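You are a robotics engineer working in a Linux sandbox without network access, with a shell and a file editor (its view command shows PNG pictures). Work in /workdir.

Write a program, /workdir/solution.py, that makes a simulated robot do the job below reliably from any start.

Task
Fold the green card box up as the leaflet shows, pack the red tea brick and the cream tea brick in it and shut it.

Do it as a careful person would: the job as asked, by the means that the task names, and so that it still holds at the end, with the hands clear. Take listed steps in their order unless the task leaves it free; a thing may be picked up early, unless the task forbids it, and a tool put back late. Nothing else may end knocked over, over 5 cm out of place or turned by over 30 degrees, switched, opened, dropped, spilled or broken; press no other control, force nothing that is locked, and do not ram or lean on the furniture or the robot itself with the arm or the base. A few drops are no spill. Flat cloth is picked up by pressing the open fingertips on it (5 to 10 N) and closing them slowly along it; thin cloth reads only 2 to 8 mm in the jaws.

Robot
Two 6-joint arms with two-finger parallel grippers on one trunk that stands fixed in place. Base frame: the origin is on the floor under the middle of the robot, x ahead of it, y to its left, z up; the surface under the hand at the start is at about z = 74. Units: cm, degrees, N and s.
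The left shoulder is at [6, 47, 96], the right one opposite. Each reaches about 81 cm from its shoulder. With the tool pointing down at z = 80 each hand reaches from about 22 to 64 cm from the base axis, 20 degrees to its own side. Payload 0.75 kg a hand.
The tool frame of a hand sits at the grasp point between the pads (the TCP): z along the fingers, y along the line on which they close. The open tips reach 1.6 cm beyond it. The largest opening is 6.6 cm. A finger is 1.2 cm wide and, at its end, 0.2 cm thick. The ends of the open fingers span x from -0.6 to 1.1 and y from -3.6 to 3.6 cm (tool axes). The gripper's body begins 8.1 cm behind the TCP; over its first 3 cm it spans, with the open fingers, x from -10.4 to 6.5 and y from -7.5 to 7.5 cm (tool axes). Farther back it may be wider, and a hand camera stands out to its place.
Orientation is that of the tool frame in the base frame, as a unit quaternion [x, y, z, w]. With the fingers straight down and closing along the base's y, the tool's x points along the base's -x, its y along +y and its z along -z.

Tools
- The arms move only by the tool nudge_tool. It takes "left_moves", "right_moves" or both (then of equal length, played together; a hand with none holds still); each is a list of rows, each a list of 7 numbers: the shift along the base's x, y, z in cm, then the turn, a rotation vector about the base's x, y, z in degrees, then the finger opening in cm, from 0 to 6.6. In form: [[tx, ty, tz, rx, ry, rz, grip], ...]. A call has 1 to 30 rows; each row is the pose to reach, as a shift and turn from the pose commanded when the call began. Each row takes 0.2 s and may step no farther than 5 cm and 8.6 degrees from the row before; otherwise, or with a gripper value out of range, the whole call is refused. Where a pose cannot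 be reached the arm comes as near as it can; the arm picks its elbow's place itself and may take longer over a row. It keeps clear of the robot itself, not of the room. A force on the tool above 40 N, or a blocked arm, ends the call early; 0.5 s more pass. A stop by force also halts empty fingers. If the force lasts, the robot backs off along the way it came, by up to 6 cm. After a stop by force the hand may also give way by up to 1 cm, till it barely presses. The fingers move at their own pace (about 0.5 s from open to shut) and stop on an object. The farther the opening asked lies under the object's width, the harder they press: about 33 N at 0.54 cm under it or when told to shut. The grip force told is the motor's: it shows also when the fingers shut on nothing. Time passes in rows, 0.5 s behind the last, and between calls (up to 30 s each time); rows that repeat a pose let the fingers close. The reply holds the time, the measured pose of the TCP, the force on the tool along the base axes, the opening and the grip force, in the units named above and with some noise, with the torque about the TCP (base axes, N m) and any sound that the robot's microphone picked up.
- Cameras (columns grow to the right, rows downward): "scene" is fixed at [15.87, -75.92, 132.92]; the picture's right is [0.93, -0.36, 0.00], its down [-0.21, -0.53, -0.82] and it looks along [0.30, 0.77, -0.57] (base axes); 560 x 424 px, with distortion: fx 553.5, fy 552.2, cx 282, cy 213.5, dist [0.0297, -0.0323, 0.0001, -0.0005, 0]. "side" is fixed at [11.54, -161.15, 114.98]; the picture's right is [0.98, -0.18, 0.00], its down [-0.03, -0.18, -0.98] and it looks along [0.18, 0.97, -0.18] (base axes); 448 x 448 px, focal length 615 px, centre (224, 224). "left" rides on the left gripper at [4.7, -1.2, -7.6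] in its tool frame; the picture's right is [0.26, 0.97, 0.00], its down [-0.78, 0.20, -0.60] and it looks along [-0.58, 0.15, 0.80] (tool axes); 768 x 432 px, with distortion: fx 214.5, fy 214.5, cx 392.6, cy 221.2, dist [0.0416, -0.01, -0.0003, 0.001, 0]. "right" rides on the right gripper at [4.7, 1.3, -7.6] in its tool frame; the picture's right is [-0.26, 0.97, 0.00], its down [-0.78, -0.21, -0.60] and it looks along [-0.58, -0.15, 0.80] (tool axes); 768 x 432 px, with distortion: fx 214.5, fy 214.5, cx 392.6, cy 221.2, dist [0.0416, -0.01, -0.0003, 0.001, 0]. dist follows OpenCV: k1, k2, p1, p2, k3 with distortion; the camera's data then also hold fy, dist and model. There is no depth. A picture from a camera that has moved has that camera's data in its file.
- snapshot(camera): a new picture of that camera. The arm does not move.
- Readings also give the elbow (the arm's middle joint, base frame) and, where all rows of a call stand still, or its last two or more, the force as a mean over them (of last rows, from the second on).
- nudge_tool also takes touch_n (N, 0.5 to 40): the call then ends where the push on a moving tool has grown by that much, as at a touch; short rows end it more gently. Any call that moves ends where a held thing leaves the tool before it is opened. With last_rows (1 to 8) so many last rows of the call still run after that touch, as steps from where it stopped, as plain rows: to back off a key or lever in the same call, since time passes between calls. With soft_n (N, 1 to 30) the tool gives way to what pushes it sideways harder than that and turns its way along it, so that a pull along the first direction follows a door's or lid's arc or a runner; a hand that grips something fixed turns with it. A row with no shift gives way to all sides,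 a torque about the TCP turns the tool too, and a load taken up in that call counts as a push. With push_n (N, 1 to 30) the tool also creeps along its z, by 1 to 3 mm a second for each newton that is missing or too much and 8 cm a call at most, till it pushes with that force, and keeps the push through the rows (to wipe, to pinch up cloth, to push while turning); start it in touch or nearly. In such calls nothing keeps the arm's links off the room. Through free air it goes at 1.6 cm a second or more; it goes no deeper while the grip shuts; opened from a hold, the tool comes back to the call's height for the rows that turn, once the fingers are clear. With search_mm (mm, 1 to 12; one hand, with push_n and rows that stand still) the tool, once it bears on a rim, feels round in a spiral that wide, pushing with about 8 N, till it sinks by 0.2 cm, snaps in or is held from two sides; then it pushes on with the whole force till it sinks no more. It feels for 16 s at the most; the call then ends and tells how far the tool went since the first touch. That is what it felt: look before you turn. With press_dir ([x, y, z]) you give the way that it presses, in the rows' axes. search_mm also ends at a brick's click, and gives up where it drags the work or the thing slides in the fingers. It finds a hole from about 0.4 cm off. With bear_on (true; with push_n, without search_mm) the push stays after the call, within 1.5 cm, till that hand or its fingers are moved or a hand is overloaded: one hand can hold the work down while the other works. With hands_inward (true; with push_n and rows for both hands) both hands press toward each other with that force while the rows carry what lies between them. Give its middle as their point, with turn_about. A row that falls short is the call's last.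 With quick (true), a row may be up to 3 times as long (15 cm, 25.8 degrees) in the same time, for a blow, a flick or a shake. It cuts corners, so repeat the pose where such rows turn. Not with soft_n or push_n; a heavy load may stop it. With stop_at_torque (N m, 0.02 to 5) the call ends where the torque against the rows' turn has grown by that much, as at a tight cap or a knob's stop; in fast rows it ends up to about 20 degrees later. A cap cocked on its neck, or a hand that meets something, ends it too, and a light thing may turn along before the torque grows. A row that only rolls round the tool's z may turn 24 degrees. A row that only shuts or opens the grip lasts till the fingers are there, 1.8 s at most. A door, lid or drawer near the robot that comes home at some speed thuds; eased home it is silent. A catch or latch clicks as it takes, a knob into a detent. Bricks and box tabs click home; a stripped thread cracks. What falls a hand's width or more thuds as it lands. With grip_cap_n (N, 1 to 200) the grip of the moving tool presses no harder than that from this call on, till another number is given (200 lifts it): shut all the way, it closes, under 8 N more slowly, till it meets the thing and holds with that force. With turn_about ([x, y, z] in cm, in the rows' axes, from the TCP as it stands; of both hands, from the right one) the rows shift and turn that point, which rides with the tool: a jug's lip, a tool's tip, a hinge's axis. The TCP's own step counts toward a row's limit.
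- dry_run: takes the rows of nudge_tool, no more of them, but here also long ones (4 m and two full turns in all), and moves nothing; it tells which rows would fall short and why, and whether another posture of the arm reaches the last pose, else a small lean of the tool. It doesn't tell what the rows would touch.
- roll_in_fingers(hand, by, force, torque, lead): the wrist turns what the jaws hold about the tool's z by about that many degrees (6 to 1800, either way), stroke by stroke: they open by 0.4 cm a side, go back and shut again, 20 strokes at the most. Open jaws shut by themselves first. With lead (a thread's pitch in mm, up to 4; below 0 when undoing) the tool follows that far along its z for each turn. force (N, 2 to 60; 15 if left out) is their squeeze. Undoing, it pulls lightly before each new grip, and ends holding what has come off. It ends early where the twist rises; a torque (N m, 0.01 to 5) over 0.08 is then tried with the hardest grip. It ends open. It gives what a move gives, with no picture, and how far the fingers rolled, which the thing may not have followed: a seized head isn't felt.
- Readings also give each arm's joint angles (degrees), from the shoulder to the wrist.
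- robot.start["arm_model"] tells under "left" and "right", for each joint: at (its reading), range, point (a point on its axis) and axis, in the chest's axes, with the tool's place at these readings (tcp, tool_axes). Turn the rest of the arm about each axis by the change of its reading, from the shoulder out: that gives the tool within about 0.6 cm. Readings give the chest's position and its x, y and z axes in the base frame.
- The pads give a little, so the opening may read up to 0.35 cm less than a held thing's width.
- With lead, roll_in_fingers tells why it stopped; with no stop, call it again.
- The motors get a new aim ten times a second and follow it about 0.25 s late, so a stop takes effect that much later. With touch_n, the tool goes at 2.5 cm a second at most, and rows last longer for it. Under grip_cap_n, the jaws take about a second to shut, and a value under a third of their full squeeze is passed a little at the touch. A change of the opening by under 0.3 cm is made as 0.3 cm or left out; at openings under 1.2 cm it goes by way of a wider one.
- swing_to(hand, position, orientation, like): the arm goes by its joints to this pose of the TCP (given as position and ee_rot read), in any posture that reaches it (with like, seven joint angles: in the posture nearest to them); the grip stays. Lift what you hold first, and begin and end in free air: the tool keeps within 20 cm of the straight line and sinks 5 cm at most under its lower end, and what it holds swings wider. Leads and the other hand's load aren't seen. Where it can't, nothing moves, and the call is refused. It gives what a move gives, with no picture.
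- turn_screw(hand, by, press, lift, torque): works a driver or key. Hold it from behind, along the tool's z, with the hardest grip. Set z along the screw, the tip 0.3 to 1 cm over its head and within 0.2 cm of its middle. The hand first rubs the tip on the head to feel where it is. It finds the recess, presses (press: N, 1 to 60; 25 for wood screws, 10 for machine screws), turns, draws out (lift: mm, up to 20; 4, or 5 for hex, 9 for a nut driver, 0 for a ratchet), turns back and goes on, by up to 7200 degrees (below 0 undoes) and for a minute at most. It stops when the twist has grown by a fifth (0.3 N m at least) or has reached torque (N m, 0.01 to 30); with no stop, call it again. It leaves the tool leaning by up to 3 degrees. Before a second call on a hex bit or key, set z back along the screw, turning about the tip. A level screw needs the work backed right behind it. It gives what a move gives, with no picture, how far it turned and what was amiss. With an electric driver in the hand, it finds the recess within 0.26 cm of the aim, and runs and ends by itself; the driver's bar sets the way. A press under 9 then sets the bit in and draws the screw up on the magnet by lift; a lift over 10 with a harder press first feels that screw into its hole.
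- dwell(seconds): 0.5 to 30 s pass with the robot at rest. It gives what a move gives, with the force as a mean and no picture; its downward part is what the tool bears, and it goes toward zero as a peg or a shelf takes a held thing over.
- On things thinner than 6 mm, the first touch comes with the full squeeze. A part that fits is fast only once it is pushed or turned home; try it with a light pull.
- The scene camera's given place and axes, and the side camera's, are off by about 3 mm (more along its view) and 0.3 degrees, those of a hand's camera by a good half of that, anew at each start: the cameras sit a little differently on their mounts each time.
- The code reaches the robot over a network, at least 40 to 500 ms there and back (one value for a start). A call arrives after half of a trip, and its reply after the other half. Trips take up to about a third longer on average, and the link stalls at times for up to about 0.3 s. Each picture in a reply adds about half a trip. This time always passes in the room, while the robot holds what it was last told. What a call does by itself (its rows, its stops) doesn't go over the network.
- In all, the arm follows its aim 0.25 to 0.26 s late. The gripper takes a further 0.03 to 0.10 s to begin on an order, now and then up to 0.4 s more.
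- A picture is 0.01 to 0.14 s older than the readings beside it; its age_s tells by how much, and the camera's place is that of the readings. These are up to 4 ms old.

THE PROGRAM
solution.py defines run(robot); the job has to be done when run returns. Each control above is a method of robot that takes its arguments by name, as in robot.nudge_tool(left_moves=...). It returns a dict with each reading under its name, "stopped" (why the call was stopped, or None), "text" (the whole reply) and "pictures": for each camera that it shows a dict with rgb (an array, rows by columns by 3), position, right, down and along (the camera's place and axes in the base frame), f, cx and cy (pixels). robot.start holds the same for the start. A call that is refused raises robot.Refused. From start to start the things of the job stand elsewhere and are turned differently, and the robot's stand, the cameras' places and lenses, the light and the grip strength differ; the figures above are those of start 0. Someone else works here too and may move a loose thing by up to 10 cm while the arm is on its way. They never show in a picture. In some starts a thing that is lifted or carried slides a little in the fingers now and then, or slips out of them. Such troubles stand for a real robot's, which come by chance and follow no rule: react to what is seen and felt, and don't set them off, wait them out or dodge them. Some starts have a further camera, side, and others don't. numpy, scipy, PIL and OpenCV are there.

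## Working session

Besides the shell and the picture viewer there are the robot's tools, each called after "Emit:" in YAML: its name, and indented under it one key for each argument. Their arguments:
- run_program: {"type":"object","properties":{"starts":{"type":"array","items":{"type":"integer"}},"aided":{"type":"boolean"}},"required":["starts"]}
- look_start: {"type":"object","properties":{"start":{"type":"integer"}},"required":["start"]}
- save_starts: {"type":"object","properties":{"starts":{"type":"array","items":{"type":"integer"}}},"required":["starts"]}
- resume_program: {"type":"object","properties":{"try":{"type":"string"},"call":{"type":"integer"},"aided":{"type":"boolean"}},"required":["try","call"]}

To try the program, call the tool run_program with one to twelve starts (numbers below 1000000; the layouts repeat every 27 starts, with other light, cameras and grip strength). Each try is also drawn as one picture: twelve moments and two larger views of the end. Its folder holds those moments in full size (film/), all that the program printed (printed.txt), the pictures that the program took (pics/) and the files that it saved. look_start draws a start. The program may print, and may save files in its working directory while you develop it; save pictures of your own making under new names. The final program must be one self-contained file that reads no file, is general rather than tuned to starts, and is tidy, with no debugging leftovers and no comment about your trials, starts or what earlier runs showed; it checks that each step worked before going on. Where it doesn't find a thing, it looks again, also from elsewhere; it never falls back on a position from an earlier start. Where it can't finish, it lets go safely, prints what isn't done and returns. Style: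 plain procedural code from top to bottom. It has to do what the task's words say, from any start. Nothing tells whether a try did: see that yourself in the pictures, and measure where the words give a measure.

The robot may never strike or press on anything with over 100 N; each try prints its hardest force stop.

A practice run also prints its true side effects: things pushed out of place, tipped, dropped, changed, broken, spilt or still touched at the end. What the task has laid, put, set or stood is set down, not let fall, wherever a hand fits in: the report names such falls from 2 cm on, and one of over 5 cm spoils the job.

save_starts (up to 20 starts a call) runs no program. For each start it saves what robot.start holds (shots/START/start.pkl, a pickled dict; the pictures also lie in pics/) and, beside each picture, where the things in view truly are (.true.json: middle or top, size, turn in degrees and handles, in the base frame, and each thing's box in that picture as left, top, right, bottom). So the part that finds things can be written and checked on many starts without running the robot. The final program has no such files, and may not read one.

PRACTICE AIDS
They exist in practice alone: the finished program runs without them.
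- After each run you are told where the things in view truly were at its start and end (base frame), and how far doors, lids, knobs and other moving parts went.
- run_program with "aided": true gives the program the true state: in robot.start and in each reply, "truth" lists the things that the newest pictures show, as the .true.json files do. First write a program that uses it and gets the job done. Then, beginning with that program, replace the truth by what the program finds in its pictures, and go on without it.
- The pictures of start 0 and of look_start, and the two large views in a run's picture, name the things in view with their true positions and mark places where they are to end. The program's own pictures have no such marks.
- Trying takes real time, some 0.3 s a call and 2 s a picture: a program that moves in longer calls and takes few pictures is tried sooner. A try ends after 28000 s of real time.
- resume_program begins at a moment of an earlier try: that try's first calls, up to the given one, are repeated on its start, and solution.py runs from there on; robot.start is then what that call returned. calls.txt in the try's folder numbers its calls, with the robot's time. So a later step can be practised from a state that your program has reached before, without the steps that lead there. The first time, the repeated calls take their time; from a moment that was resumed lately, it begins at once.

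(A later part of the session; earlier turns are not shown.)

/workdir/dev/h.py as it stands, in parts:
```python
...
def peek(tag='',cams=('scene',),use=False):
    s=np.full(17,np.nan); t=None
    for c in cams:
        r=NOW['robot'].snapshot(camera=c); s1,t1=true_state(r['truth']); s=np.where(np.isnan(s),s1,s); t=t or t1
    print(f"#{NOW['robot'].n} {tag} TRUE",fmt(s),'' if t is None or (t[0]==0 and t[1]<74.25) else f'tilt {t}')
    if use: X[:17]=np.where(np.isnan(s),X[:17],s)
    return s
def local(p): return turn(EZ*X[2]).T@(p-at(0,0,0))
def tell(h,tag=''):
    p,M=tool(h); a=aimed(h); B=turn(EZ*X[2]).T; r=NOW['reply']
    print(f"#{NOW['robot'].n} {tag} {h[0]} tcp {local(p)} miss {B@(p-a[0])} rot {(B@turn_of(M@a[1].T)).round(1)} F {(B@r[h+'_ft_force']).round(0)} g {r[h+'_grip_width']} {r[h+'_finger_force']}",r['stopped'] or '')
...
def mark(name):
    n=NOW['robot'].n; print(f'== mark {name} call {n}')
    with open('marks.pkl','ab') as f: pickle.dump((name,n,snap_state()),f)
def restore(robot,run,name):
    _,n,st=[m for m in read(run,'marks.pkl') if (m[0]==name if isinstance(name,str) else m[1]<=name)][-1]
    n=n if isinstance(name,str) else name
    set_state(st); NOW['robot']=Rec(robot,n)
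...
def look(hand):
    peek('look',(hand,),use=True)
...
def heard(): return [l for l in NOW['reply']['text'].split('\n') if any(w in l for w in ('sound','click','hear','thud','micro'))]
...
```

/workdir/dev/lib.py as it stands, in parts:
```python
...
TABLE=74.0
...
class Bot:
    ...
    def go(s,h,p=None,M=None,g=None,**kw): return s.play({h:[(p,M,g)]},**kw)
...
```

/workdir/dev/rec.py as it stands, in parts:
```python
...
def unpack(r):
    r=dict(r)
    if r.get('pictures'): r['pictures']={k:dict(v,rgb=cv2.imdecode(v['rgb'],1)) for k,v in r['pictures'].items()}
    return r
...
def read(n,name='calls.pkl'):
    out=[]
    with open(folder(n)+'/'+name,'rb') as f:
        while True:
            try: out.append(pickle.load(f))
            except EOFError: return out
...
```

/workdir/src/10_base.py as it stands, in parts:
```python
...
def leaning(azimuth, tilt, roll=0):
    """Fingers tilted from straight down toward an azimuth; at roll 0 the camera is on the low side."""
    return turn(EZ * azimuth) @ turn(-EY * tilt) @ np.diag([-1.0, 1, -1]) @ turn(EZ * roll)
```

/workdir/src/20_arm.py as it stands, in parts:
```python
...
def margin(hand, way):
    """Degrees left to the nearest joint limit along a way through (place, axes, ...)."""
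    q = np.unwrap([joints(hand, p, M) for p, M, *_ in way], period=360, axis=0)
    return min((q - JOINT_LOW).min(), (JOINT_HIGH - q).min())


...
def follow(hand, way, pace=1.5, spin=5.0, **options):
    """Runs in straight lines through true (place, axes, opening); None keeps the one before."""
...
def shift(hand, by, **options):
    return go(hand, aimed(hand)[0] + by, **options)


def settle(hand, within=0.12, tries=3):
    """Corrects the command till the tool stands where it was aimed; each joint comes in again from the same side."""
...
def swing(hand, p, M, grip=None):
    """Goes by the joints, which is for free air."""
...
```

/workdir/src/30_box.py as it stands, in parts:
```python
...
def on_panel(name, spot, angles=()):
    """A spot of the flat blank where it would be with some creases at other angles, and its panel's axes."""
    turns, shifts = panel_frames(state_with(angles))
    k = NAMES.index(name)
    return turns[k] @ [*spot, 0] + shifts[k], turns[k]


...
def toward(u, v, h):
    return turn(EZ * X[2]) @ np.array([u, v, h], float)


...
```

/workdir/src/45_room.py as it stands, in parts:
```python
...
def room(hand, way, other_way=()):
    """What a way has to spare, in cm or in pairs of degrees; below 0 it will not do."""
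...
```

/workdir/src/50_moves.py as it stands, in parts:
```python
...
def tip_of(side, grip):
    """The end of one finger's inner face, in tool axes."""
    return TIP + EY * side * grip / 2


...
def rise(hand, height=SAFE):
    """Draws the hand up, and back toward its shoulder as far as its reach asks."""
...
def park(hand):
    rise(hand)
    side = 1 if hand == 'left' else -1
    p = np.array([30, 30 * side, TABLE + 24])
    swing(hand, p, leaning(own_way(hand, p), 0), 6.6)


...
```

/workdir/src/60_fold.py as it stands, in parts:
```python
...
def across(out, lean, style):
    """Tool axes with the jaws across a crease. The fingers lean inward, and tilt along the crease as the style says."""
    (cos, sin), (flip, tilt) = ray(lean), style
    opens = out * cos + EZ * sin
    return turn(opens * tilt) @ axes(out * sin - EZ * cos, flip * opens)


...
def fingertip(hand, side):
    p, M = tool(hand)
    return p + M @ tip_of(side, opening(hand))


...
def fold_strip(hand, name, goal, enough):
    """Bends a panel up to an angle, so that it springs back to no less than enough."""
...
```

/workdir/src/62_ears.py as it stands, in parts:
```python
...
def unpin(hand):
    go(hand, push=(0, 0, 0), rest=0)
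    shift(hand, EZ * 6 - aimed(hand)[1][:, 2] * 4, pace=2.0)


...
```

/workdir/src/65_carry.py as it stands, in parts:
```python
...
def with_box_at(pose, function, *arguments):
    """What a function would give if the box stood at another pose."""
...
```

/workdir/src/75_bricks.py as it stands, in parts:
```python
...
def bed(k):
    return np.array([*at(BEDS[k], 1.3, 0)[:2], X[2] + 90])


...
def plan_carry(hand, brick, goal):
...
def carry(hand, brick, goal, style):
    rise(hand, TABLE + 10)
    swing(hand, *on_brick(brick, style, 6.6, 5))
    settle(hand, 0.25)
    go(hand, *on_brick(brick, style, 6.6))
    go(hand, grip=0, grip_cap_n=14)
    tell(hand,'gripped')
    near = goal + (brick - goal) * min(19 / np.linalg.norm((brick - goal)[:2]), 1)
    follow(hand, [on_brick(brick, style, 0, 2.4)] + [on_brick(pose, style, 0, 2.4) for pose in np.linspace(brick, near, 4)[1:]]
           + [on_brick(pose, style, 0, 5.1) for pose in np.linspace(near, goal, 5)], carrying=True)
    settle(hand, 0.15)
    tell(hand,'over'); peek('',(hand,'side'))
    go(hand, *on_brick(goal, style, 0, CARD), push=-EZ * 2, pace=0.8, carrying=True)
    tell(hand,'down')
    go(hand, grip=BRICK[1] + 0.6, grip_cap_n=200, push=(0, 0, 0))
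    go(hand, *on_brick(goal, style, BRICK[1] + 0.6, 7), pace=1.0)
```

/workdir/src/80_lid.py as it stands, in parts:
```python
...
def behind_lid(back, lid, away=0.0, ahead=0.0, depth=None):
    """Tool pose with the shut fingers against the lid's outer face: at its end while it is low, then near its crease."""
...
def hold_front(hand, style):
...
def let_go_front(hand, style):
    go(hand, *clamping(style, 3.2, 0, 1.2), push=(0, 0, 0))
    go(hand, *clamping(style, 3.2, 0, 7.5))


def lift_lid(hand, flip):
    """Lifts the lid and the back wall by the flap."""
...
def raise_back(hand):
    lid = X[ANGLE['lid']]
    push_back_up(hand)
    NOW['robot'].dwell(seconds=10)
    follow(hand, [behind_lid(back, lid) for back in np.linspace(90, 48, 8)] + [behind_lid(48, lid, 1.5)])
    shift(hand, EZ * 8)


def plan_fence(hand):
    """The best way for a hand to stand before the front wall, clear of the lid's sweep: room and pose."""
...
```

Emit:
resume_program:
  try: "runs/063_start20"
  call: 478
  aided: true

```text
start 20: the program ran to its end; ended at 1137 s after 133 calls; force stops 0; side effects: brick box front is still touched; picture: runs/066_start20/film.png
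truly, at the start (base frame, cm): green card box middle [40.9, 8.6, 74.1], turned 14.0 degrees; tea brick middle [40.4, -22.4, 74.8], turned -54.0 degrees; green card box inside top [40.9, 8.8, 74.3], turned 14.0 degrees; tea brick middle [54.5, -25.3, 74.8], turned -113.0 degrees; green card box inner wall middle [44.2, -4.7, 74.1], turned to 0.0 degrees (shut 90.0, open 0.0); green card box left side middle [31.5, 6.4, 74.1], turned to 0.0 degrees (shut 90.0, open 0.0); green card box left front ear middle [33.7, -2.5, 74.1], turned to -0.0 degrees (shut 90.0, open 0.0); green card box wall top middle [43.6, -2.4, 74.1], turned to -0.0 degrees (shut 90.0, open 0.0); green card box left back ear middle [29.4, 15.0, 74.1], turned to 0.0 degrees (shut 90.0, open 0.0); green card box front wall middle [43.1, -0.1, 74.1], turned to -0.0 degrees (shut 90.0, open 0.0); green card box back wall middle [38.8, 17.4, 74.1], turned to -0.0 degrees (shut 90.0, open 0.0); green card box left lid wing middle [28.3, 23.8, 74.1], turned to 0.0 degrees (shut 90.0, open 0.0); green card box right front ear middle [52.5, 2.1, 74.1], turned to -0.0 degrees (shut 90.0, open 0.0); green card box lid middle [36.8, 25.6, 74.1], turned to 0.0 degrees (shut 90.0, open 0.0); green card box right side middle [50.4, 10.9, 74.1], turned to 0.0 degrees (shut 90.0, open 0.0); green card box right back ear middle [48.3, 19.6, 74.1], turned to 0.0 degrees (shut 90.0, open 0.0)
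truly, at the end (base frame, cm): green card box middle [46.6, 0.5, 74.1], turned 33.0 degrees; green card box inside top [46.5, 0.7, 74.3], turned 33.0 degrees; tea brick middle [48.5, -0.3, 75.1], turned -149.0 degrees; green card box front wall middle [50.4, -5.3, 76.2], turned to 89.3 degrees (shut 90.0, open 0.0); green card box inner wall middle [50.0, -4.7, 76.3], turned to 95.1 degrees (shut 90.0, open 0.0); green card box wall top middle [50.2, -5.0, 78.3], turned to 83.8 degrees (shut 90.0, open 0.0); green card box left front ear middle [45.9, -7.8, 76.2], turned to 89.5 degrees (shut 90.0, open 0.0); green card box left side middle [40.2, -3.6, 76.2], turned to 89.4 degrees (shut 90.0, open 0.0); green card box right side middle [53.1, 4.7, 76.2], turned to 89.4 degrees (shut 90.0, open 0.0); green card box right back ear middle [47.5, 9.0, 76.2], turned to 87.0 degrees (shut 90.0, open 0.0); green card box back wall middle [42.2, 7.4, 75.8], turned to 51.5 degrees (shut 90.0, open 0.0); green card box left lid wing middle [37.3, 1.9, 83.4], turned to 94.3 degrees (shut 90.0, open 0.0); green card box lid middle [42.5, 7.0, 83.5], turned to 54.4 degrees (shut 90.0, open 0.0); green card box right lid wing middle [49.1, 9.5, 83.4], turned to 98.4 degrees (shut 90.0, open 0.0); green card box lid flap middle [44.2, 4.3, 89.0], turned to 99.1 degrees (shut 90.0, open 0.0); box leaflet middle [79.2, 4.1, 87.3], turned -96.0 degrees
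truly, parts that move: green card box inner wall turns from 90 (shut) to 0 (open) degrees: 0 at the start, 0 to 97.6 on the way, 95.1 at the end; green card box left side turns from 90 (shut) to 0 (open) degrees: 0 at the start, 0 to 89.4 on the way, 89.4 at the end; green card box left front ear turns from 90 (shut) to 0 (open) degrees: -0 at the start, -0 to 90 on the way, 89.5 at the end; green card box wall top turns from 90 (shut) to 0 (open) degrees: -0 at the start, -0 to 83.9 on the way, 83.8 at the end; green card box left back ear turns from 90 (shut) to 0 (open) degrees: 0 at the start, 0 to 90.1 on the way, 87.7 at the end; green card box front wall turns from 90 (shut) to 0 (open) degrees: -0 at the start, -0 to 90.6 on the way, 89.3 at the end; green card box back wall turns from 90 (shut) to 0 (open) degrees: -0 at the start, -0.1 to 90.7 on the way, 51.5 at the end; green card box left lid wing turns from 90 (shut) to 0 (open) degrees: 0 at the start, 0 to 157.8 on the way, 94.3 at the end
.54,2.42,-58.9) front=89 top=84 inner=95 back=46 flap=98 s+=89 be+=87 w+=98 s-=89 w-=94 
#558 down r tcp [2.58 0.62 2.19] miss [-0.02 -0.47 -0.39] rot [-1.  -0.2 -0. ] F [ 2. -7.  4.] g 4.37 12.0 
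#563  TRUE (45.98,1.56,-58.1) front=89 top=84 inner=95 back=45 flap=98 s+=89 be+=87 w+=98 s-=89 w-=94 
== mark packed call 563
1.0149225377967184
== mark fence call 567
#570 90 l tcp [-5.95  0.08 11.01] miss [-0.09  0.08 -0.3 ] rot [-0.   0.4  0. ] F [-7. -1.  0.] g 0.0 26.0 
#573  TRUE (46.60,0.60,-56.7) front=89 top=84 inner=95 back=91 lid=9 flap=98 s+=89 be+=90 w+=98 s-=89 w-=94 
#574 35 l tcp [-3.83  0.29 10.3 ] miss [-0.09  0.29 -0.26] rot [-0.1  0.2  0.2] F [-6. -1.  2.] g 0.0 25.5 
[]#577  TRUE (46.60,0.58,-56.9) front=89 top=84 inner=95 back=91 lid=31 flap=98 s+=89 be+=90 w+=98 s-=89 w-=94 
#578 50 l tcp [-2.52  0.31  9.36] miss [-0.05  0.31 -0.24] rot [ 0.2  0.2 -0. ] F [-8. -0.  2.] g 0.0 25.8 
[]#581  TRUE (46.60,0.58,-56.9) front=89 top=84 inner=95 back=91 lid=48 flap=98 s+=89 be+=90 w+=98 s-=89 w-=94 
#582 60 l tcp [-1.89  0.31  8.65] miss [-0.09  0.31 -0.14] rot [-0.2  0.1  0.3] F [-8. -1.  2.] g 0.0 25.3 
[]#585  TRUE (46.60,0.56,-56.8) front=89 top=84 inner=95 back=91 lid=58 s+=89 be+=90 w+=98 s-=89 w-=94 
#586 70 l tcp [-1.45  0.29  8.  ] miss [-0.11  0.29 -0.03] rot [ 0.1  0.1 -0.1] F [-8. -1.  3.] g 0.0 25.7 
[]#589  TRUE (46.60,0.54,-56.8) front=89 top=84 inner=95 back=91 lid=68 s+=89 be+=90 w+=98 s-=89 w-=94 
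#590 80 l tcp [-1.01  0.34  7.25] miss [0.01 0.34 0.04] rot [-0.   0.   0.4] F [-6. -1.  4.] g 0.0 25.8 
[]#593  TRUE (46.60,0.54,-56.8) front=89 top=84 inner=95 back=91 lid=78 s+=89 be+=90 w+=98 s-=89 w-=94 
#594 90 l tcp [-0.75  0.29  6.47] miss [0.08 0.29 0.11] rot [-0.  -0.1  0. ] F [-8. -1.  3.] g 0.0 25.5 
[]#597  TRUE (46.60,0.54,-56.8) front=89 top=84 inner=95 back=91 lid=88 s+=89 be+=90 w+=98 s-=89 w-=94 
#598 slid l tcp [3.04 0.25 5.92] miss [-0.43  0.25 -0.44] rot [-0.2  0.6  0.2] F [-10.  -2.   6.] g 0.0 25.6 
[]#600  TRUE (46.66,0.48,-57.2) front=89 top=84 inner=95 back=91 lid=92 s+=89 be+=90 w+=98 s-=89 w-=94 
#601 press l tcp [3.07 0.26 5.89] miss [-0.4   0.26 -0.47] rot [-0.1  1.   0.3] F [-4.  0. 12.] g 0.0 26.1 
[]#603  TRUE (46.66,0.48,-57.2) front=89 top=84 inner=95 back=91 lid=93 s+=89 be+=90 w+=98 s-=89 w-=94 
#607  TRUE (46.66,0.48,-57.2) front=89 top=84 inner=95 back=87 lid=82 s+=89 be+=89 w+=98 s-=89 w-=94 
#611 end TRUE (46.64,0.52,-57.1) front=89 top=84 inner=95 back=52 lid=54 flap=99 s+=89 be+=87 w+=98 w-=94
```

```bash
cd /workdir
python - <<'E'
import sys,json; sys.path.insert(0,'dev')
from rec import *
L=read('66')
for n in (602,603):
    r=unpack(L[n][2]); 
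    for t in r['truth']:
        if any(w in json.dumps(t) for w in ('lid','inner','inside')): print(n,json.dumps(t)[:420])
E
ls shots/20 shots/20/pics; python dev/show.py 66 left,side 599 600 602 603 606 607 -s 0.8 -c 4
```

```text
602 {"name": "green card box inside", "top": [46.6, 0.6, 74.3], "size": [12.6, 10.1], "yaw": 33.0}
602 {"name": "green card box lid", "centre": [46.4, 0.9, 77.9], "moves": "turns", "axis": [0.84, 0.54, 0.0], "pivot": [42.9, 6.2, 78.2], "now": 92.6, "shut_open": [90.0, 0.0]}
602 {"name": "green card box inner wall", "centre": [50.0, -4.8, 76.3], "handles": [[50.0, -4.7, 75.1]], "moves": "turns", "axis": [-0.84, -0.54, 0.0], "pivot": [50.1, -4.8, 78.3], "now": 95.1, "shut_open": [90.0, 0.0]}
602 {"name": "green card box right lid wing", "centre": [52.4, 4.5, 76.4], "handles": [[52.7, 3.7, 75.4]], "moves": "turns", "axis": [-0.54, 0.84, 0.06], "pivot": [52.5, 4.8, 77.9], "now": 98.4, "shut_open": [90.0, 0.0]}
602 {"name": "green card box left lid wing", "centre": [40.5, -3.1, 76.4], "handles": [[41.1, -3.8, 75.3]], "moves": "turns", "axis": [0.54, -0.84, -0.06], "pivot": [40.4, -3.1, 77.9], "now": 94.3, "shut_open": [90.0, 0.0]}
603 {"name": "green card box inside", "top": [46.6, 0.6, 74.3], "size": [12.6, 10.1], "yaw": 33.0}
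603 {"name": "green card box lid", "centre": [46.4, 0.9, 77.9], "moves": "turns", "axis": [0.84, 0.54, 0.0], "pivot": [42.9, 6.2, 78.2], "now": 92.6, "shut_open": [90.0, 0.0]}
603 {"name": "green card box inner wall", "centre": [50.0, -4.8, 76.3], "handles": [[50.0, -4.7, 75.1]], "moves": "turns", "axis": [-0.84, -0.54, 0.0], "pivot": [50.1, -4.8, 78.3], "now": 95.1, "shut_open": [90.0, 0.0]}
603 {"name": "green card box right lid wing", "centre": [52.4, 4.5, 76.4], "handles": [[52.7, 3.7, 75.4]], "moves": "turns", "axis": [-0.54, 0.84, 0.06], "pivot": [52.5, 4.8, 77.9], "now": 98.4, "shut_open": [90.0, 0.0]}
603 {"name": "green card box left lid wing", "centre": [40.5, -3.1, 76.4], "handles": [[41.1, -3.8, 75.3]], "moves": "turns", "axis": [0.54, -0.84, -0.06], "pivot": [40.4, -3.1, 77.9], "now": 94.3, "shut_open": [90.0, 0.0]}
shots/20:
pics
start.pkl

shots/20/pics:
000_left.json
000_left.png
000_left.true.json
000_right.json
000_right.png
000_right.true.json
000_scene.json
000_scene.png
000_scene.true.json
000_side.json
000_side.png
000_side.true.json
[599, 600, 602, 603, 606, 607]
```

View /workdir/v.png

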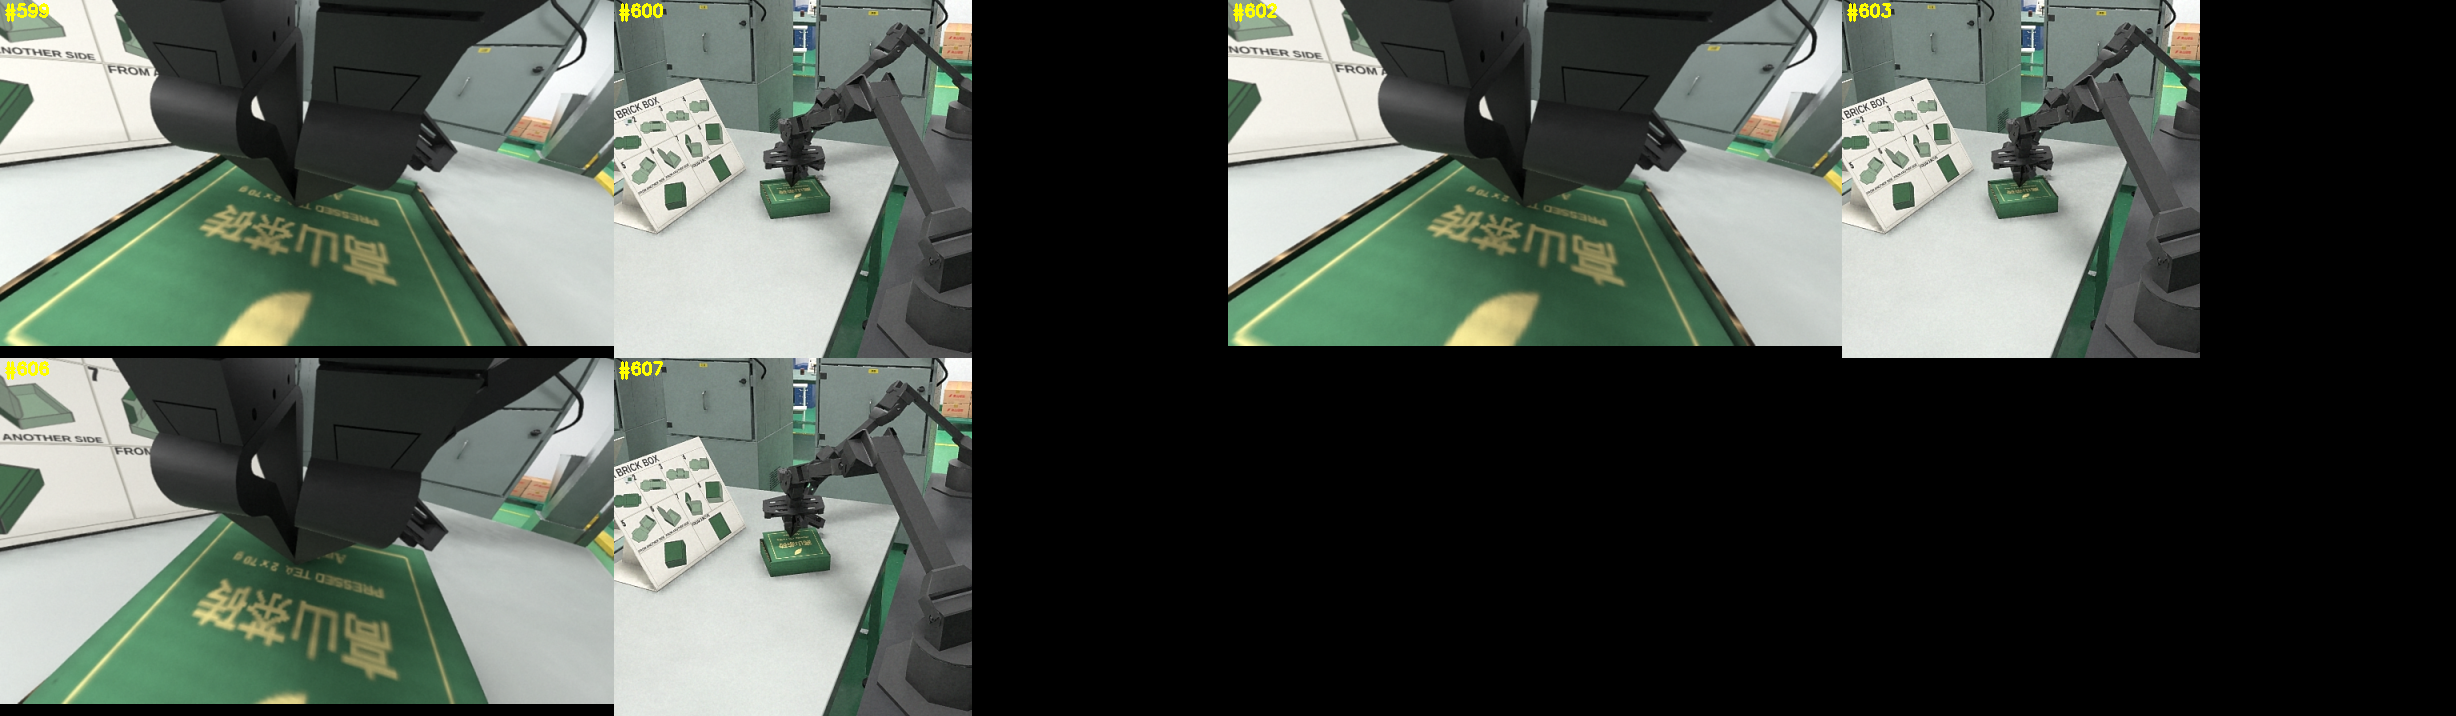

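```bash
cd /workdir; cat > solution.py <<'E'
import sys; sys.path.insert(0,'/workdir/dev')
from h import *
def run(robot):
    restore(robot,66,603); hand='left'; look(hand)
    go(hand,push=(0,0,-4)); go(hand,*behind_lid(90,90,depth=0.9),push=toward(2,0,-5),pace=1.0)
    for f in (18,28):
        go(hand,push=toward(5,0,-f),rest=6); tell(hand,f'{f}'); print(heard(),end=''); peek('',(hand,'side'))
    r=NOW['robot'].dwell(seconds=30); print([l for l in r['text'].split('\n') if 'heard' in l])
    go(hand, push=(0, 0, 0))
    shift(hand, EZ * 2, pace=0.4); peek('',(hand,'side'))
    shift(hand, EZ * 10); peek('',(hand,'side'))
    park('left'); unpin('right'); rise('right',TABLE+20)
    for p,az in (((58,-8,TABLE+17),25),((58,-12,TABLE+12),35)):
        M=leaning(az,55,180); p=np.array(p)
        print(margin('right',[(p,M)]))
        M=leaning(az,30,0); print(margin('right',[(p,M)]))
        if margin('right',[(p,M)])>0: swing('right',p,M,6.6); peek('',('right',))
E
```

```text
(no output)
```

Emit:
resume_program:
  try: "runs/066_start20"
  call: 603
  aided: true

```text
start 20: the program ran to its end; ended at 1190 s after 25 calls; force stops 0; side effects: none; picture: runs/067_start20/film.png
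truly, at the start (base frame, cm): green card box middle [40.9, 8.6, 74.1], turned 14.0 degrees; tea brick middle [40.4, -22.4, 74.8], turned -54.0 degrees; green card box inside top [40.9, 8.8, 74.3], turned 14.0 degrees; tea brick middle [54.5, -25.3, 74.8], turned -113.0 degrees; green card box inner wall middle [44.2, -4.7, 74.1], turned to 0.0 degrees (shut 90.0, open 0.0); green card box left side middle [31.5, 6.4, 74.1], turned to 0.0 degrees (shut 90.0, open 0.0); green card box left front ear middle [33.7, -2.5, 74.1], turned to -0.0 degrees (shut 90.0, open 0.0); green card box wall top middle [43.6, -2.4, 74.1], turned to -0.0 degrees (shut 90.0, open 0.0); green card box left back ear middle [29.4, 15.0, 74.1], turned to 0.0 degrees (shut 90.0, open 0.0); green card box front wall middle [43.1, -0.1, 74.1], turned to -0.0 degrees (shut 90.0, open 0.0); green card box back wall middle [38.8, 17.4, 74.1], turned to -0.0 degrees (shut 90.0, open 0.0); green card box left lid wing middle [28.3, 23.8, 74.1], turned to 0.0 degrees (shut 90.0, open 0.0); green card box right front ear middle [52.5, 2.1, 74.1], turned to -0.0 degrees (shut 90.0, open 0.0); green card box lid middle [36.8, 25.6, 74.1], turned to 0.0 degrees (shut 90.0, open 0.0); green card box right side middle [50.4, 10.9, 74.1], turned to 0.0 degrees (shut 90.0, open 0.0); green card box right back ear middle [48.3, 19.6, 74.1], turned to 0.0 degrees (shut 90.0, open 0.0)
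truly, at the end (base frame, cm): green card box middle [46.6, 0.6, 74.1], turned 32.0 degrees; tea brick middle [45.7, 4.8, 75.1], turned 26.0 degrees; tea brick middle [48.5, -0.2, 75.1], turned -149.0 degrees; green card box wall top middle [50.1, -5.0, 78.3], turned to 83.8 degrees (shut 90.0, open 0.0); green card box front wall middle [50.2, -5.3, 76.2], turned to 89.3 degrees (shut 90.0, open 0.0); green card box inner wall middle [49.9, -4.7, 76.3], turned to 95.1 degrees (shut 90.0, open 0.0); green card box right side middle [53.0, 4.6, 76.2], turned to 89.5 degrees (shut 90.0, open 0.0); green card box lid flap middle [44.2, 4.3, 88.9], turned to 101.9 degrees (shut 90.0, open 0.0); green card box left side middle [40.1, -3.5, 76.2], turned to 89.6 degrees (shut 90.0, open 0.0); green card box right lid wing middle [49.2, 9.5, 83.3], turned to 98.4 degrees (shut 90.0, open 0.0); green card box lid middle [42.5, 7.0, 83.5], turned to 55.2 degrees (shut 90.0, open 0.0); green card box right back ear middle [47.5, 9.1, 76.2], turned to 87.0 degrees (shut 90.0, open 0.0); box leaflet middle [79.2, 4.1, 87.3], turned -96.0 degrees; green card box back wall middle [42.2, 7.5, 75.8], turned to 51.3 degrees (shut 90.0, open 0.0)
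truly, parts that move: green card box inner wall turns from 90 (shut) to 0 (open) degrees: 0 at the start, 0 to 97.6 on the way, 95.1 at the end; green card box left side turns from 90 (shut) to 0 (open) degrees: 0 at the start, 0 to 89.6 on the way, 89.6 at the end; green card box left front ear turns from 90 (shut) to 0 (open) degrees: -0 at the start, -0 to -0 on the way, -0 at the end; green card box wall top turns from 90 (shut) to 0 (open) degrees: -0 at the start, -0 to 83.9 on the way, 83.8 at the end; green card box left back ear turns from 90 (shut) to 0 (open) degrees: 0 at the start, 0 to 91.1 on the way, 87.7 at the end; green card box front wall turns from 90 (shut) to 0 (open) degrees: -0 at the start, -0 to 90.6 on the way, 89.3 at the end; green card box back wall turns from 90 (shut) to 0 (open) degrees: -0 at the start, -0.1 to 90.8 on the way, 51.3 at the end; green card box left lid wing turns from 90 (shut) to 0 (open) degrees: 0 at the start, 0 to 94.4 on the way, 94.4 at the end
#604 look TRUE (46.66,0.48,-57.2) front=89 top=84 inner=95 back=91 lid=93 flap=99 s+=89 be+=90 w+=98 s-=89 be-=90 w-=94 
#607 18 l tcp [4.4  0.14 5.7 ] miss [-0.17  0.14 -0.66] rot [0.2 0.7 0.2] F [-4.  1. 15.] g 0.0 25.6 
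[]#609  TRUE (46.68,0.44,-57.4) front=89 top=84 inner=95 back=91 lid=93 flap=101 s+=90 be+=91 w+=98 s-=90 be-=91 w-=94 
#610 28 l tcp [4.39 0.15 5.67] miss [-0.18  0.15 -0.69] rot [0.2 0.7 0.2] F [ 1.  1. 23.] g 0.0 25.5 
[]#612  TRUE (46.68,0.42,-57.3) front=89 top=84 inner=95 back=91 lid=93 flap=102 s+=90 be+=91 w+=98 s-=90 be-=91 w-=94 
[]
#617  TRUE (46.66,0.42,-57.2) front=89 top=84 inner=95 back=86 lid=85 flap=102 s+=90 be+=89 w+=98 s-=90 be-=89 w-=94 
#620  TRUE (46.66,0.44,-57.3) front=89 top=84 inner=95 back=51 lid=55 flap=102 s+=90 be+=87 w+=98 s-=90 be-=88 w-=94 
3.13790812487672
18.47532887038856
#626  TRUE (46.56,0.56,-57.9) front=89 top=84 inner=95 back=51 lid=55 flap=102 s+=90 be+=87 w+=98 s-=90 be-=88 
-12.647926274209908
21.47402454486665
#628  TRUE (46.56,0.56,-57.9) front=89 top=84 inner=95 back=51 lid=55 flap=102 s+=90 be+=87 w+=98 s-=90 be-=88
```

```bash
cd /workdir; python dev/show.py 67 right 626 628 -s 1.6 -c 1
```

```text
[626, 628]
```

View /workdir/v.png

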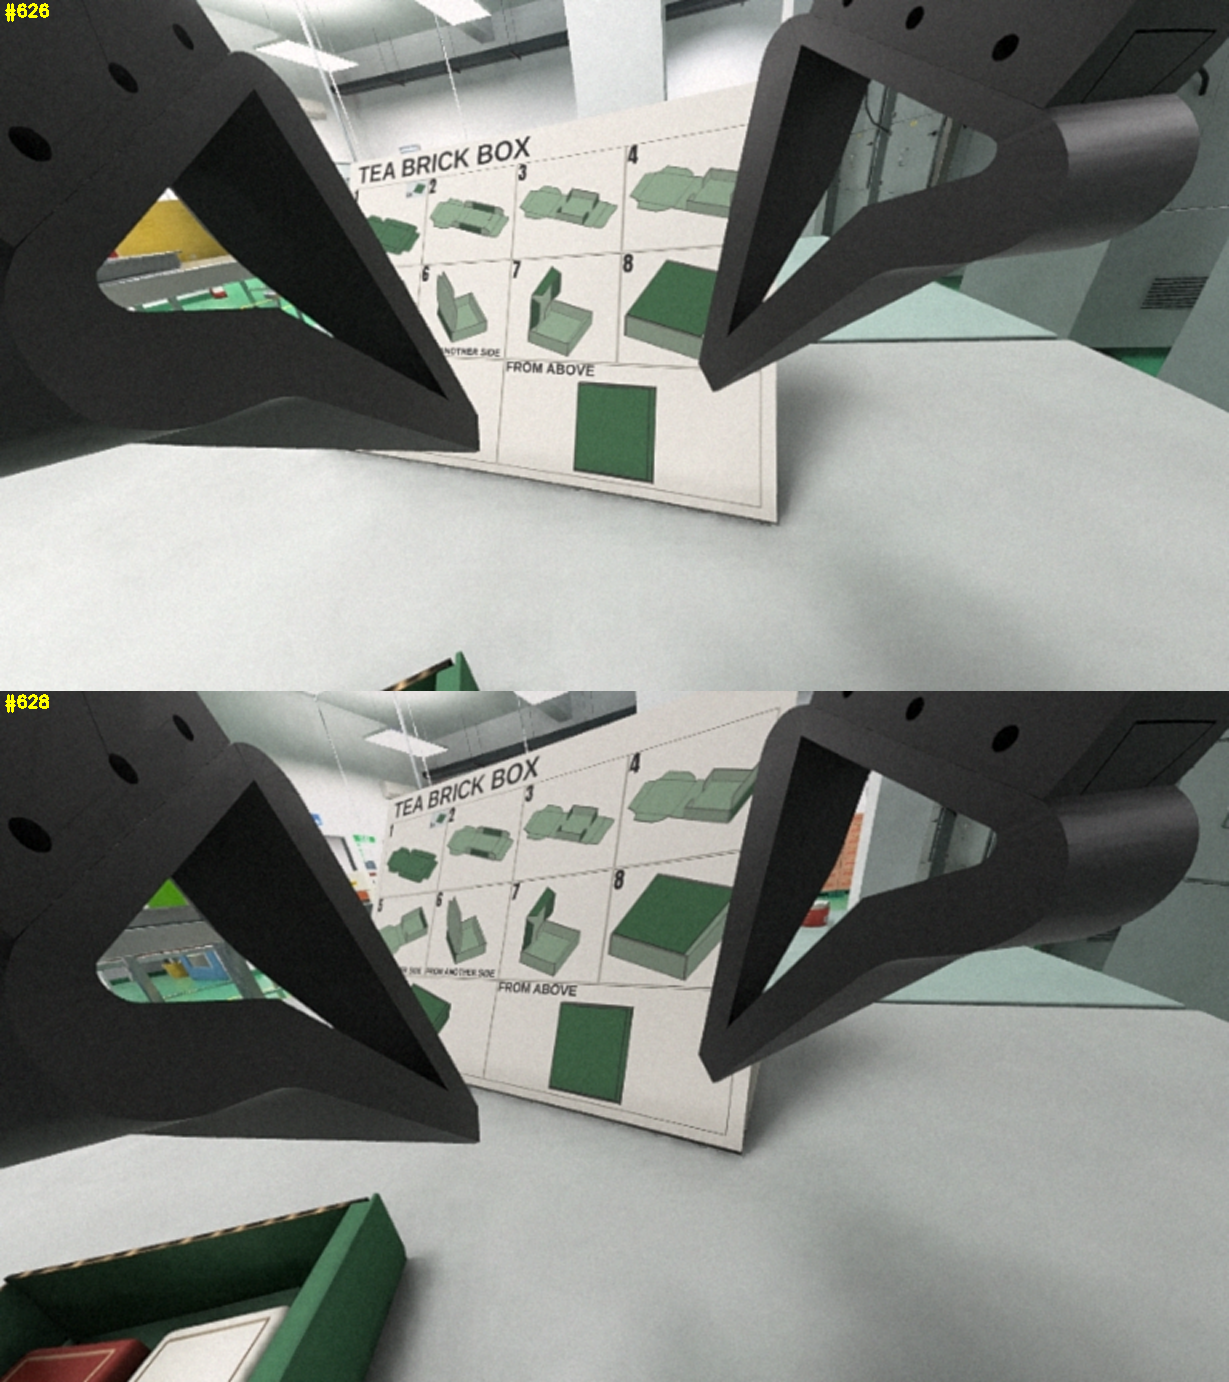

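```bash
cd /workdir
cat > solution.py <<'E'
import sys; sys.path.insert(0,'/workdir/dev')
from h import *
def cupping(flip,lid,s=4.0,ahead=0.0,lean=None):
    top,own=on_panel('lid',(-11.01-s,0),dict(back=90,lid=lid)); top=top-own[:,2]*(CARD/2+0.15)
    d=local(top)-[-7.1,0,0]
    lean=np.degrees(np.arctan2(d[2]-2.6,d[0])) if lean is None else lean
    grip=min(d[0]/np.cos(lean*RAD),6.6)
    M=across(toward(1,0,0),lean,(flip,0))
    return top+toward(ahead,0,0)-M@tip_of(flip,grip),M,grip
def run(robot):
    restore(robot,63,'wing-'); st=(-1,32); hand='left'
    fold_strip('left','flap',100,48); fold_strip('left','wing+',163,88); mark('creased')
    hold_front('right',st); mark('held')
    X[ANGLE['flap']]=70
    lift_lid('left',1); peek('',('left','side','scene'),use=True); mark('lifted')
    if X[ANGLE['back']]<5: X[ANGLE['back']]=26
    raise_back('left'); park('left'); peek('',('left','side','scene'),use=True); mark('raised')
    goal=np.array([46,2,-60.])
    follow('right',[with_box_at(p,clamping,st,0,0,1.2) for p in np.linspace(X[:3],goal,4)[1:]],push=(0,0,0)); X[:3]=goal
    let_go_front('right',st); peek('',('right','scene','side'),use=True); mark('back')
    for k,b in enumerate(((40.4,-22.4,-54),(54.5,-25.3,-113))):
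        spare,b,style=plan_carry('right',np.array(b),bed(k))
        carry('right',b,bed(k),style); peek('',('right','scene','side'),use=True)
    mark('packed')
E
python - <<'E'
s=open('src/75_bricks.py').read()
s=s.replace("    tell(hand,'gripped')\n","").replace("    tell(hand,'over'); peek('',(hand,'side'))\n","").replace("    tell(hand,'down')\n","")
open('src/75_bricks.py','w').write(s)
E
```

```text
(no output)
```

Emit:
resume_program:
  try: "runs/063_start20"
  call: 436
  aided: true

```text
start 20: the program ran to its end; ended at 1050 s after 109 calls; force stops 0; side effects: none; picture: runs/068_start20/film.png
truly, at the start (base frame, cm): green card box middle [40.9, 8.6, 74.1], turned 14.0 degrees; tea brick middle [40.4, -22.4, 74.8], turned -54.0 degrees; green card box inside top [40.9, 8.8, 74.3], turned 14.0 degrees; tea brick middle [54.5, -25.3, 74.8], turned -113.0 degrees; green card box inner wall middle [44.2, -4.7, 74.1], turned to 0.0 degrees (shut 90.0, open 0.0); green card box left side middle [31.5, 6.4, 74.1], turned to 0.0 degrees (shut 90.0, open 0.0); green card box left front ear middle [33.7, -2.5, 74.1], turned to -0.0 degrees (shut 90.0, open 0.0); green card box wall top middle [43.6, -2.4, 74.1], turned to -0.0 degrees (shut 90.0, open 0.0); green card box left back ear middle [29.4, 15.0, 74.1], turned to 0.0 degrees (shut 90.0, open 0.0); green card box front wall middle [43.1, -0.1, 74.1], turned to -0.0 degrees (shut 90.0, open 0.0); green card box back wall middle [38.8, 17.4, 74.1], turned to -0.0 degrees (shut 90.0, open 0.0); green card box left lid wing middle [28.3, 23.8, 74.1], turned to 0.0 degrees (shut 90.0, open 0.0); green card box right front ear middle [52.5, 2.1, 74.1], turned to -0.0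 degrees (shut 90.0, open 0.0); green card box lid middle [36.8, 25.6, 74.1], turned to 0.0 degrees (shut 90.0, open 0.0); green card box right side middle [50.4, 10.9, 74.1], turned to 0.0 degrees (shut 90.0, open 0.0); green card box right back ear middle [48.3, 19.6, 74.1], turned to 0.0 degrees (shut 90.0, open 0.0)
truly, at the end (base frame, cm): green card box middle [46.0, 1.7, 74.1], turned 32.0 degrees; tea brick middle [45.1, 6.1, 75.1], turned 28.0 degrees; green card box inside top [45.9, 1.9, 74.3], turned 32.0 degrees; tea brick middle [48.1, 0.9, 75.1], turned -147.0 degrees; green card box wall top middle [49.5, -3.9, 78.3], turned to 84.3 degrees (shut 90.0, open 0.0); green card box inner wall middle [49.3, -3.6, 76.3], turned to 94.7 degrees (shut 90.0, open 0.0); green card box front wall middle [49.7, -4.2, 76.2], turned to 89.3 degrees (shut 90.0, open 0.0); green card box right side middle [52.6, 5.8, 76.2], turned to 88.8 degrees (shut 90.0, open 0.0); green card box left side middle [39.5, -2.3, 76.2], turned to 88.8 degrees (shut 90.0, open 0.0); green card box right back ear middle [47.1, 10.3, 76.2], turned to 86.9 degrees (shut 90.0, open 0.0); green card box back wall middle [41.6, 8.9, 75.6], turned to 44.8 degrees (shut 90.0, open 0.0); green card box lid middle [38.5, 14.0, 81.6], turned to 0.2 degrees (shut 90.0, open 0.0); green card box right lid wing middle [44.9, 16.9, 82.8], turned to 97.1 degrees (shut 90.0, open 0.0); green card box lid flap middle [36.4, 17.4, 87.6], turned to 63.3 degrees (shut 90.0, open 0.0); box leaflet middle [79.2, 4.1, 87.3], turned -96.0 degrees
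truly, parts that move: green card box inner wall turns from 90 (shut) to 0 (open) degrees: 0 at the start, 0 to 97 on the way, 94.7 at the end; green card box left side turns from 90 (shut) to 0 (open) degrees: 0 at the start, 0 to 88.8 on the way, 88.8 at the end; green card box left front ear turns from 90 (shut) to 0 (open) degrees: -0 at the start, -0 to 90 on the way, 90 at the end; green card box wall top turns from 90 (shut) to 0 (open) degrees: -0 at the start, -0 to 84.4 on the way, 84.3 at the end; green card box left back ear turns from 90 (shut) to 0 (open) degrees: 0 at the start, 0 to 90.1 on the way, 85.3 at the end; green card box front wall turns from 90 (shut) to 0 (open) degrees: -0 at the start, -0 to 90.6 on the way, 89.3 at the end; green card box back wall turns from 90 (shut) to 0 (open) degrees: -0 at the start, -0.1 to 90.7 on the way, 44.8 at the end; green card box left lid wing turns from 90 (shut) to 0 (open) degrees: 0 at the start, 0 to 157.8 on the way, 94.3 at the end
#439 look TRUE (45.80,8.36,-59.6) front=89 top=83 inner=96 s+=89 be+=87 w+=82 s-=89 be-=87 w-=94 
#451 prise flap rest 0 a 1.2 lean -4.1 span 4.41 got (3.86, np.float64(-0.25))->2.92 f 13.0 is 46
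#455 look TRUE (46.40,7.54,-59.6) front=89 top=83 inner=96 flap=22 s+=89 be+=87 w+=82 s-=89 be-=87 w-=94 
#464 prise flap rest 22 a 2.4 lean -1.4 span 5.37 got (4.99, np.float64(-0.09))->2.18 f 0.1 is 125
#468 look TRUE (46.60,7.32,-59.5) front=89 top=83 inner=96 flap=63 s+=89 be+=87 w+=82 s-=89 be-=87 w-=94 
#471 look TRUE (46.60,7.31,-59.5) top=83 inner=96 flap=63 s+=89 fe+=90 be+=87 w+=82 s-=89 be-=87 w-=94 
#477 bend wing+ rest 82 g 2.18 f 0.0 tips [-18.51   3.55   0.35] [-18.52   5.64   0.99] want 163 is 160
#482 look TRUE (46.43,7.22,-59.3) top=83 inner=96 flap=63 s+=89 fe+=90 be+=87 w+=97 s-=89 be-=87 w-=94 
== mark creased call 482
== mark held call 486
#494 48 l tcp [-15.6   -0.43  15.34] miss [ 0.27 -0.08  0.39] rot [ 0.3 -1.2 -0.2] F [-6. -2. -3.] g 0.2 32.8 
#497  TRUE (46.30,7.39,-59.5) front=91 top=84 inner=96 lid=12 flap=81 s+=89 be+=86 w+=97 s-=89 fe-=90 be-=87 w-=94 
#504  TRUE (46.29,7.41,-59.4) front=91 top=84 inner=96 flap=63 s+=89 fe+=90 w+=97 s-=89 fe-=90 be-=87 w-=94 
== mark lifted call 504
#507 90 l tcp [-6.1   0.11 10.94] miss [-0.22  0.11 -0.37] rot [-0.1  0.4 -0. ] F [-6. -1.  0.] g 0.0 26.0 
#510  TRUE (46.70,7.00,-59.6) front=91 top=84 inner=96 back=91 lid=13 flap=63 s+=89 be+=90 w+=97 s-=89 be-=90 w-=94 
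#517  TRUE (46.70,7.04,-59.6) front=91 top=84 inner=96 back=47 flap=63 s+=89 be+=87 w+=97 s-=89 w-=94 
== mark raised call 517
#523  TRUE (45.66,2.42,-59.2) front=89 top=84 inner=95 back=46 flap=63 s+=89 be+=87 w+=97 s-=89 w-=94 
== mark back call 523
#534  TRUE (45.66,2.42,-59.2) front=89 top=84 inner=95 back=46 flap=63 s+=89 be+=87 w+=97 s-=89 be-=88 w-=94 
#545  TRUE (46.02,1.74,-58.1) front=89 top=84 inner=95 back=45 flap=63 s+=89 be+=87 w+=97 s-=89 
== mark packed call 545
```

```bash
cd /workdir
cat > dev/exp.py <<'E'
from h import *
def cupping(flip,back,lid,away=0.0,ahead=0.0,depth=None,grip=6.6,lean=None):
    end, own = on_panel('lid', (-23.8, 0), dict(back=back, lid=lid))
    lean = np.interp(back + lid, (45, 100, 160, 180), (25, 40, 40, 32)) if lean is None else lean
    depth = np.interp(back + lid, (72, 100, 150), (2.5, 7.3, 8.6)) if depth is None else depth
    M, (cos, sin) = across(toward(1,0,0), lean, (flip,0)), ray(max(back + lid, 113 - lean))
    out = toward(-sin, 0, -cos)
    tip = end + toward(cos, 0, -sin) * depth + out * (CARD / 2 + 0.15 + away)
    return tip + toward(ahead, 0, 0) - M @ tip_of(flip,grip), M, grip
def full(tag,cams=('side','scene','right','left')):
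    print(heard(),end=''); return peek(tag,cams,use=True)
E
cat > solution.py <<'E'
import sys; sys.path.insert(0,'/workdir/dev')
from exp import *
def run(robot):
    restore(robot,68,'packed'); hand='left'
    flip=max((1,-1),key=lambda f:room(hand,[cupping(f,b,l) for b,l in ((41,0),(70,8),(90,12),(90,70))]))
    print(flip,[round(room(hand,[cupping(flip,b,l)]),1) for b,l in ((41,0),(70,8),(90,12),(90,70))])
    sp,pose=plan_fence('right'); print(sp); pin('right',pose,10); mark('fence')
    back=X[ANGLE['back']]-4
    p, M, grip = cupping(flip,back, 0, 2.0)
    rise(hand, p[2] + 10); swing(hand, p + EZ * 9, M, grip); go(hand, p)
    ARM[hand]['spot'] = tip_of(flip,6.6)
    follow(hand, [cupping(flip,back + (92 - back) * f, 12 * f, ahead=0.8 * f) for f in np.linspace(0, 1, 14)])
    full('90',('side','right'))
    follow(hand, [cupping(flip,90, l, ahead=0.5) for l in np.linspace(15, 68, 8)],pace=1.0,push=toward(2,0,-4))
    full('68'); tell(hand)
    go(hand,*cupping(flip,90,68,grip=5.2)); full('cupped'); tell(hand); print(local(fingertip(hand,-flip)),local(fingertip(hand,flip))); mark('cupped')
    R='right'; M=pose[1]; ARM[R]['spot']=TIP
    go(R,push=(0,0,0)); follow(R,[(at(10.5,0,2)-M@TIP,M,0),(at(9.5,0,7.6)-M@TIP,M,0)]); settle(R,0.2); full('beside'); mark('beside')
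    for (u,h),f in (((7.6,7.6),1),((6.8,7.2),4),((6.1,6.8),6),((5.6,6.6),8)):
        go(hand,push=toward(2+0.8*f,0,-3),rest=0)
        go(R,at(u,0,h)-M@TIP,push=toward(-f,0,-1),pace=0.5); tell(R); full(f'{u}',('side','right','scene'))
    mark('pushed')
E
```

```text
(no output)
```

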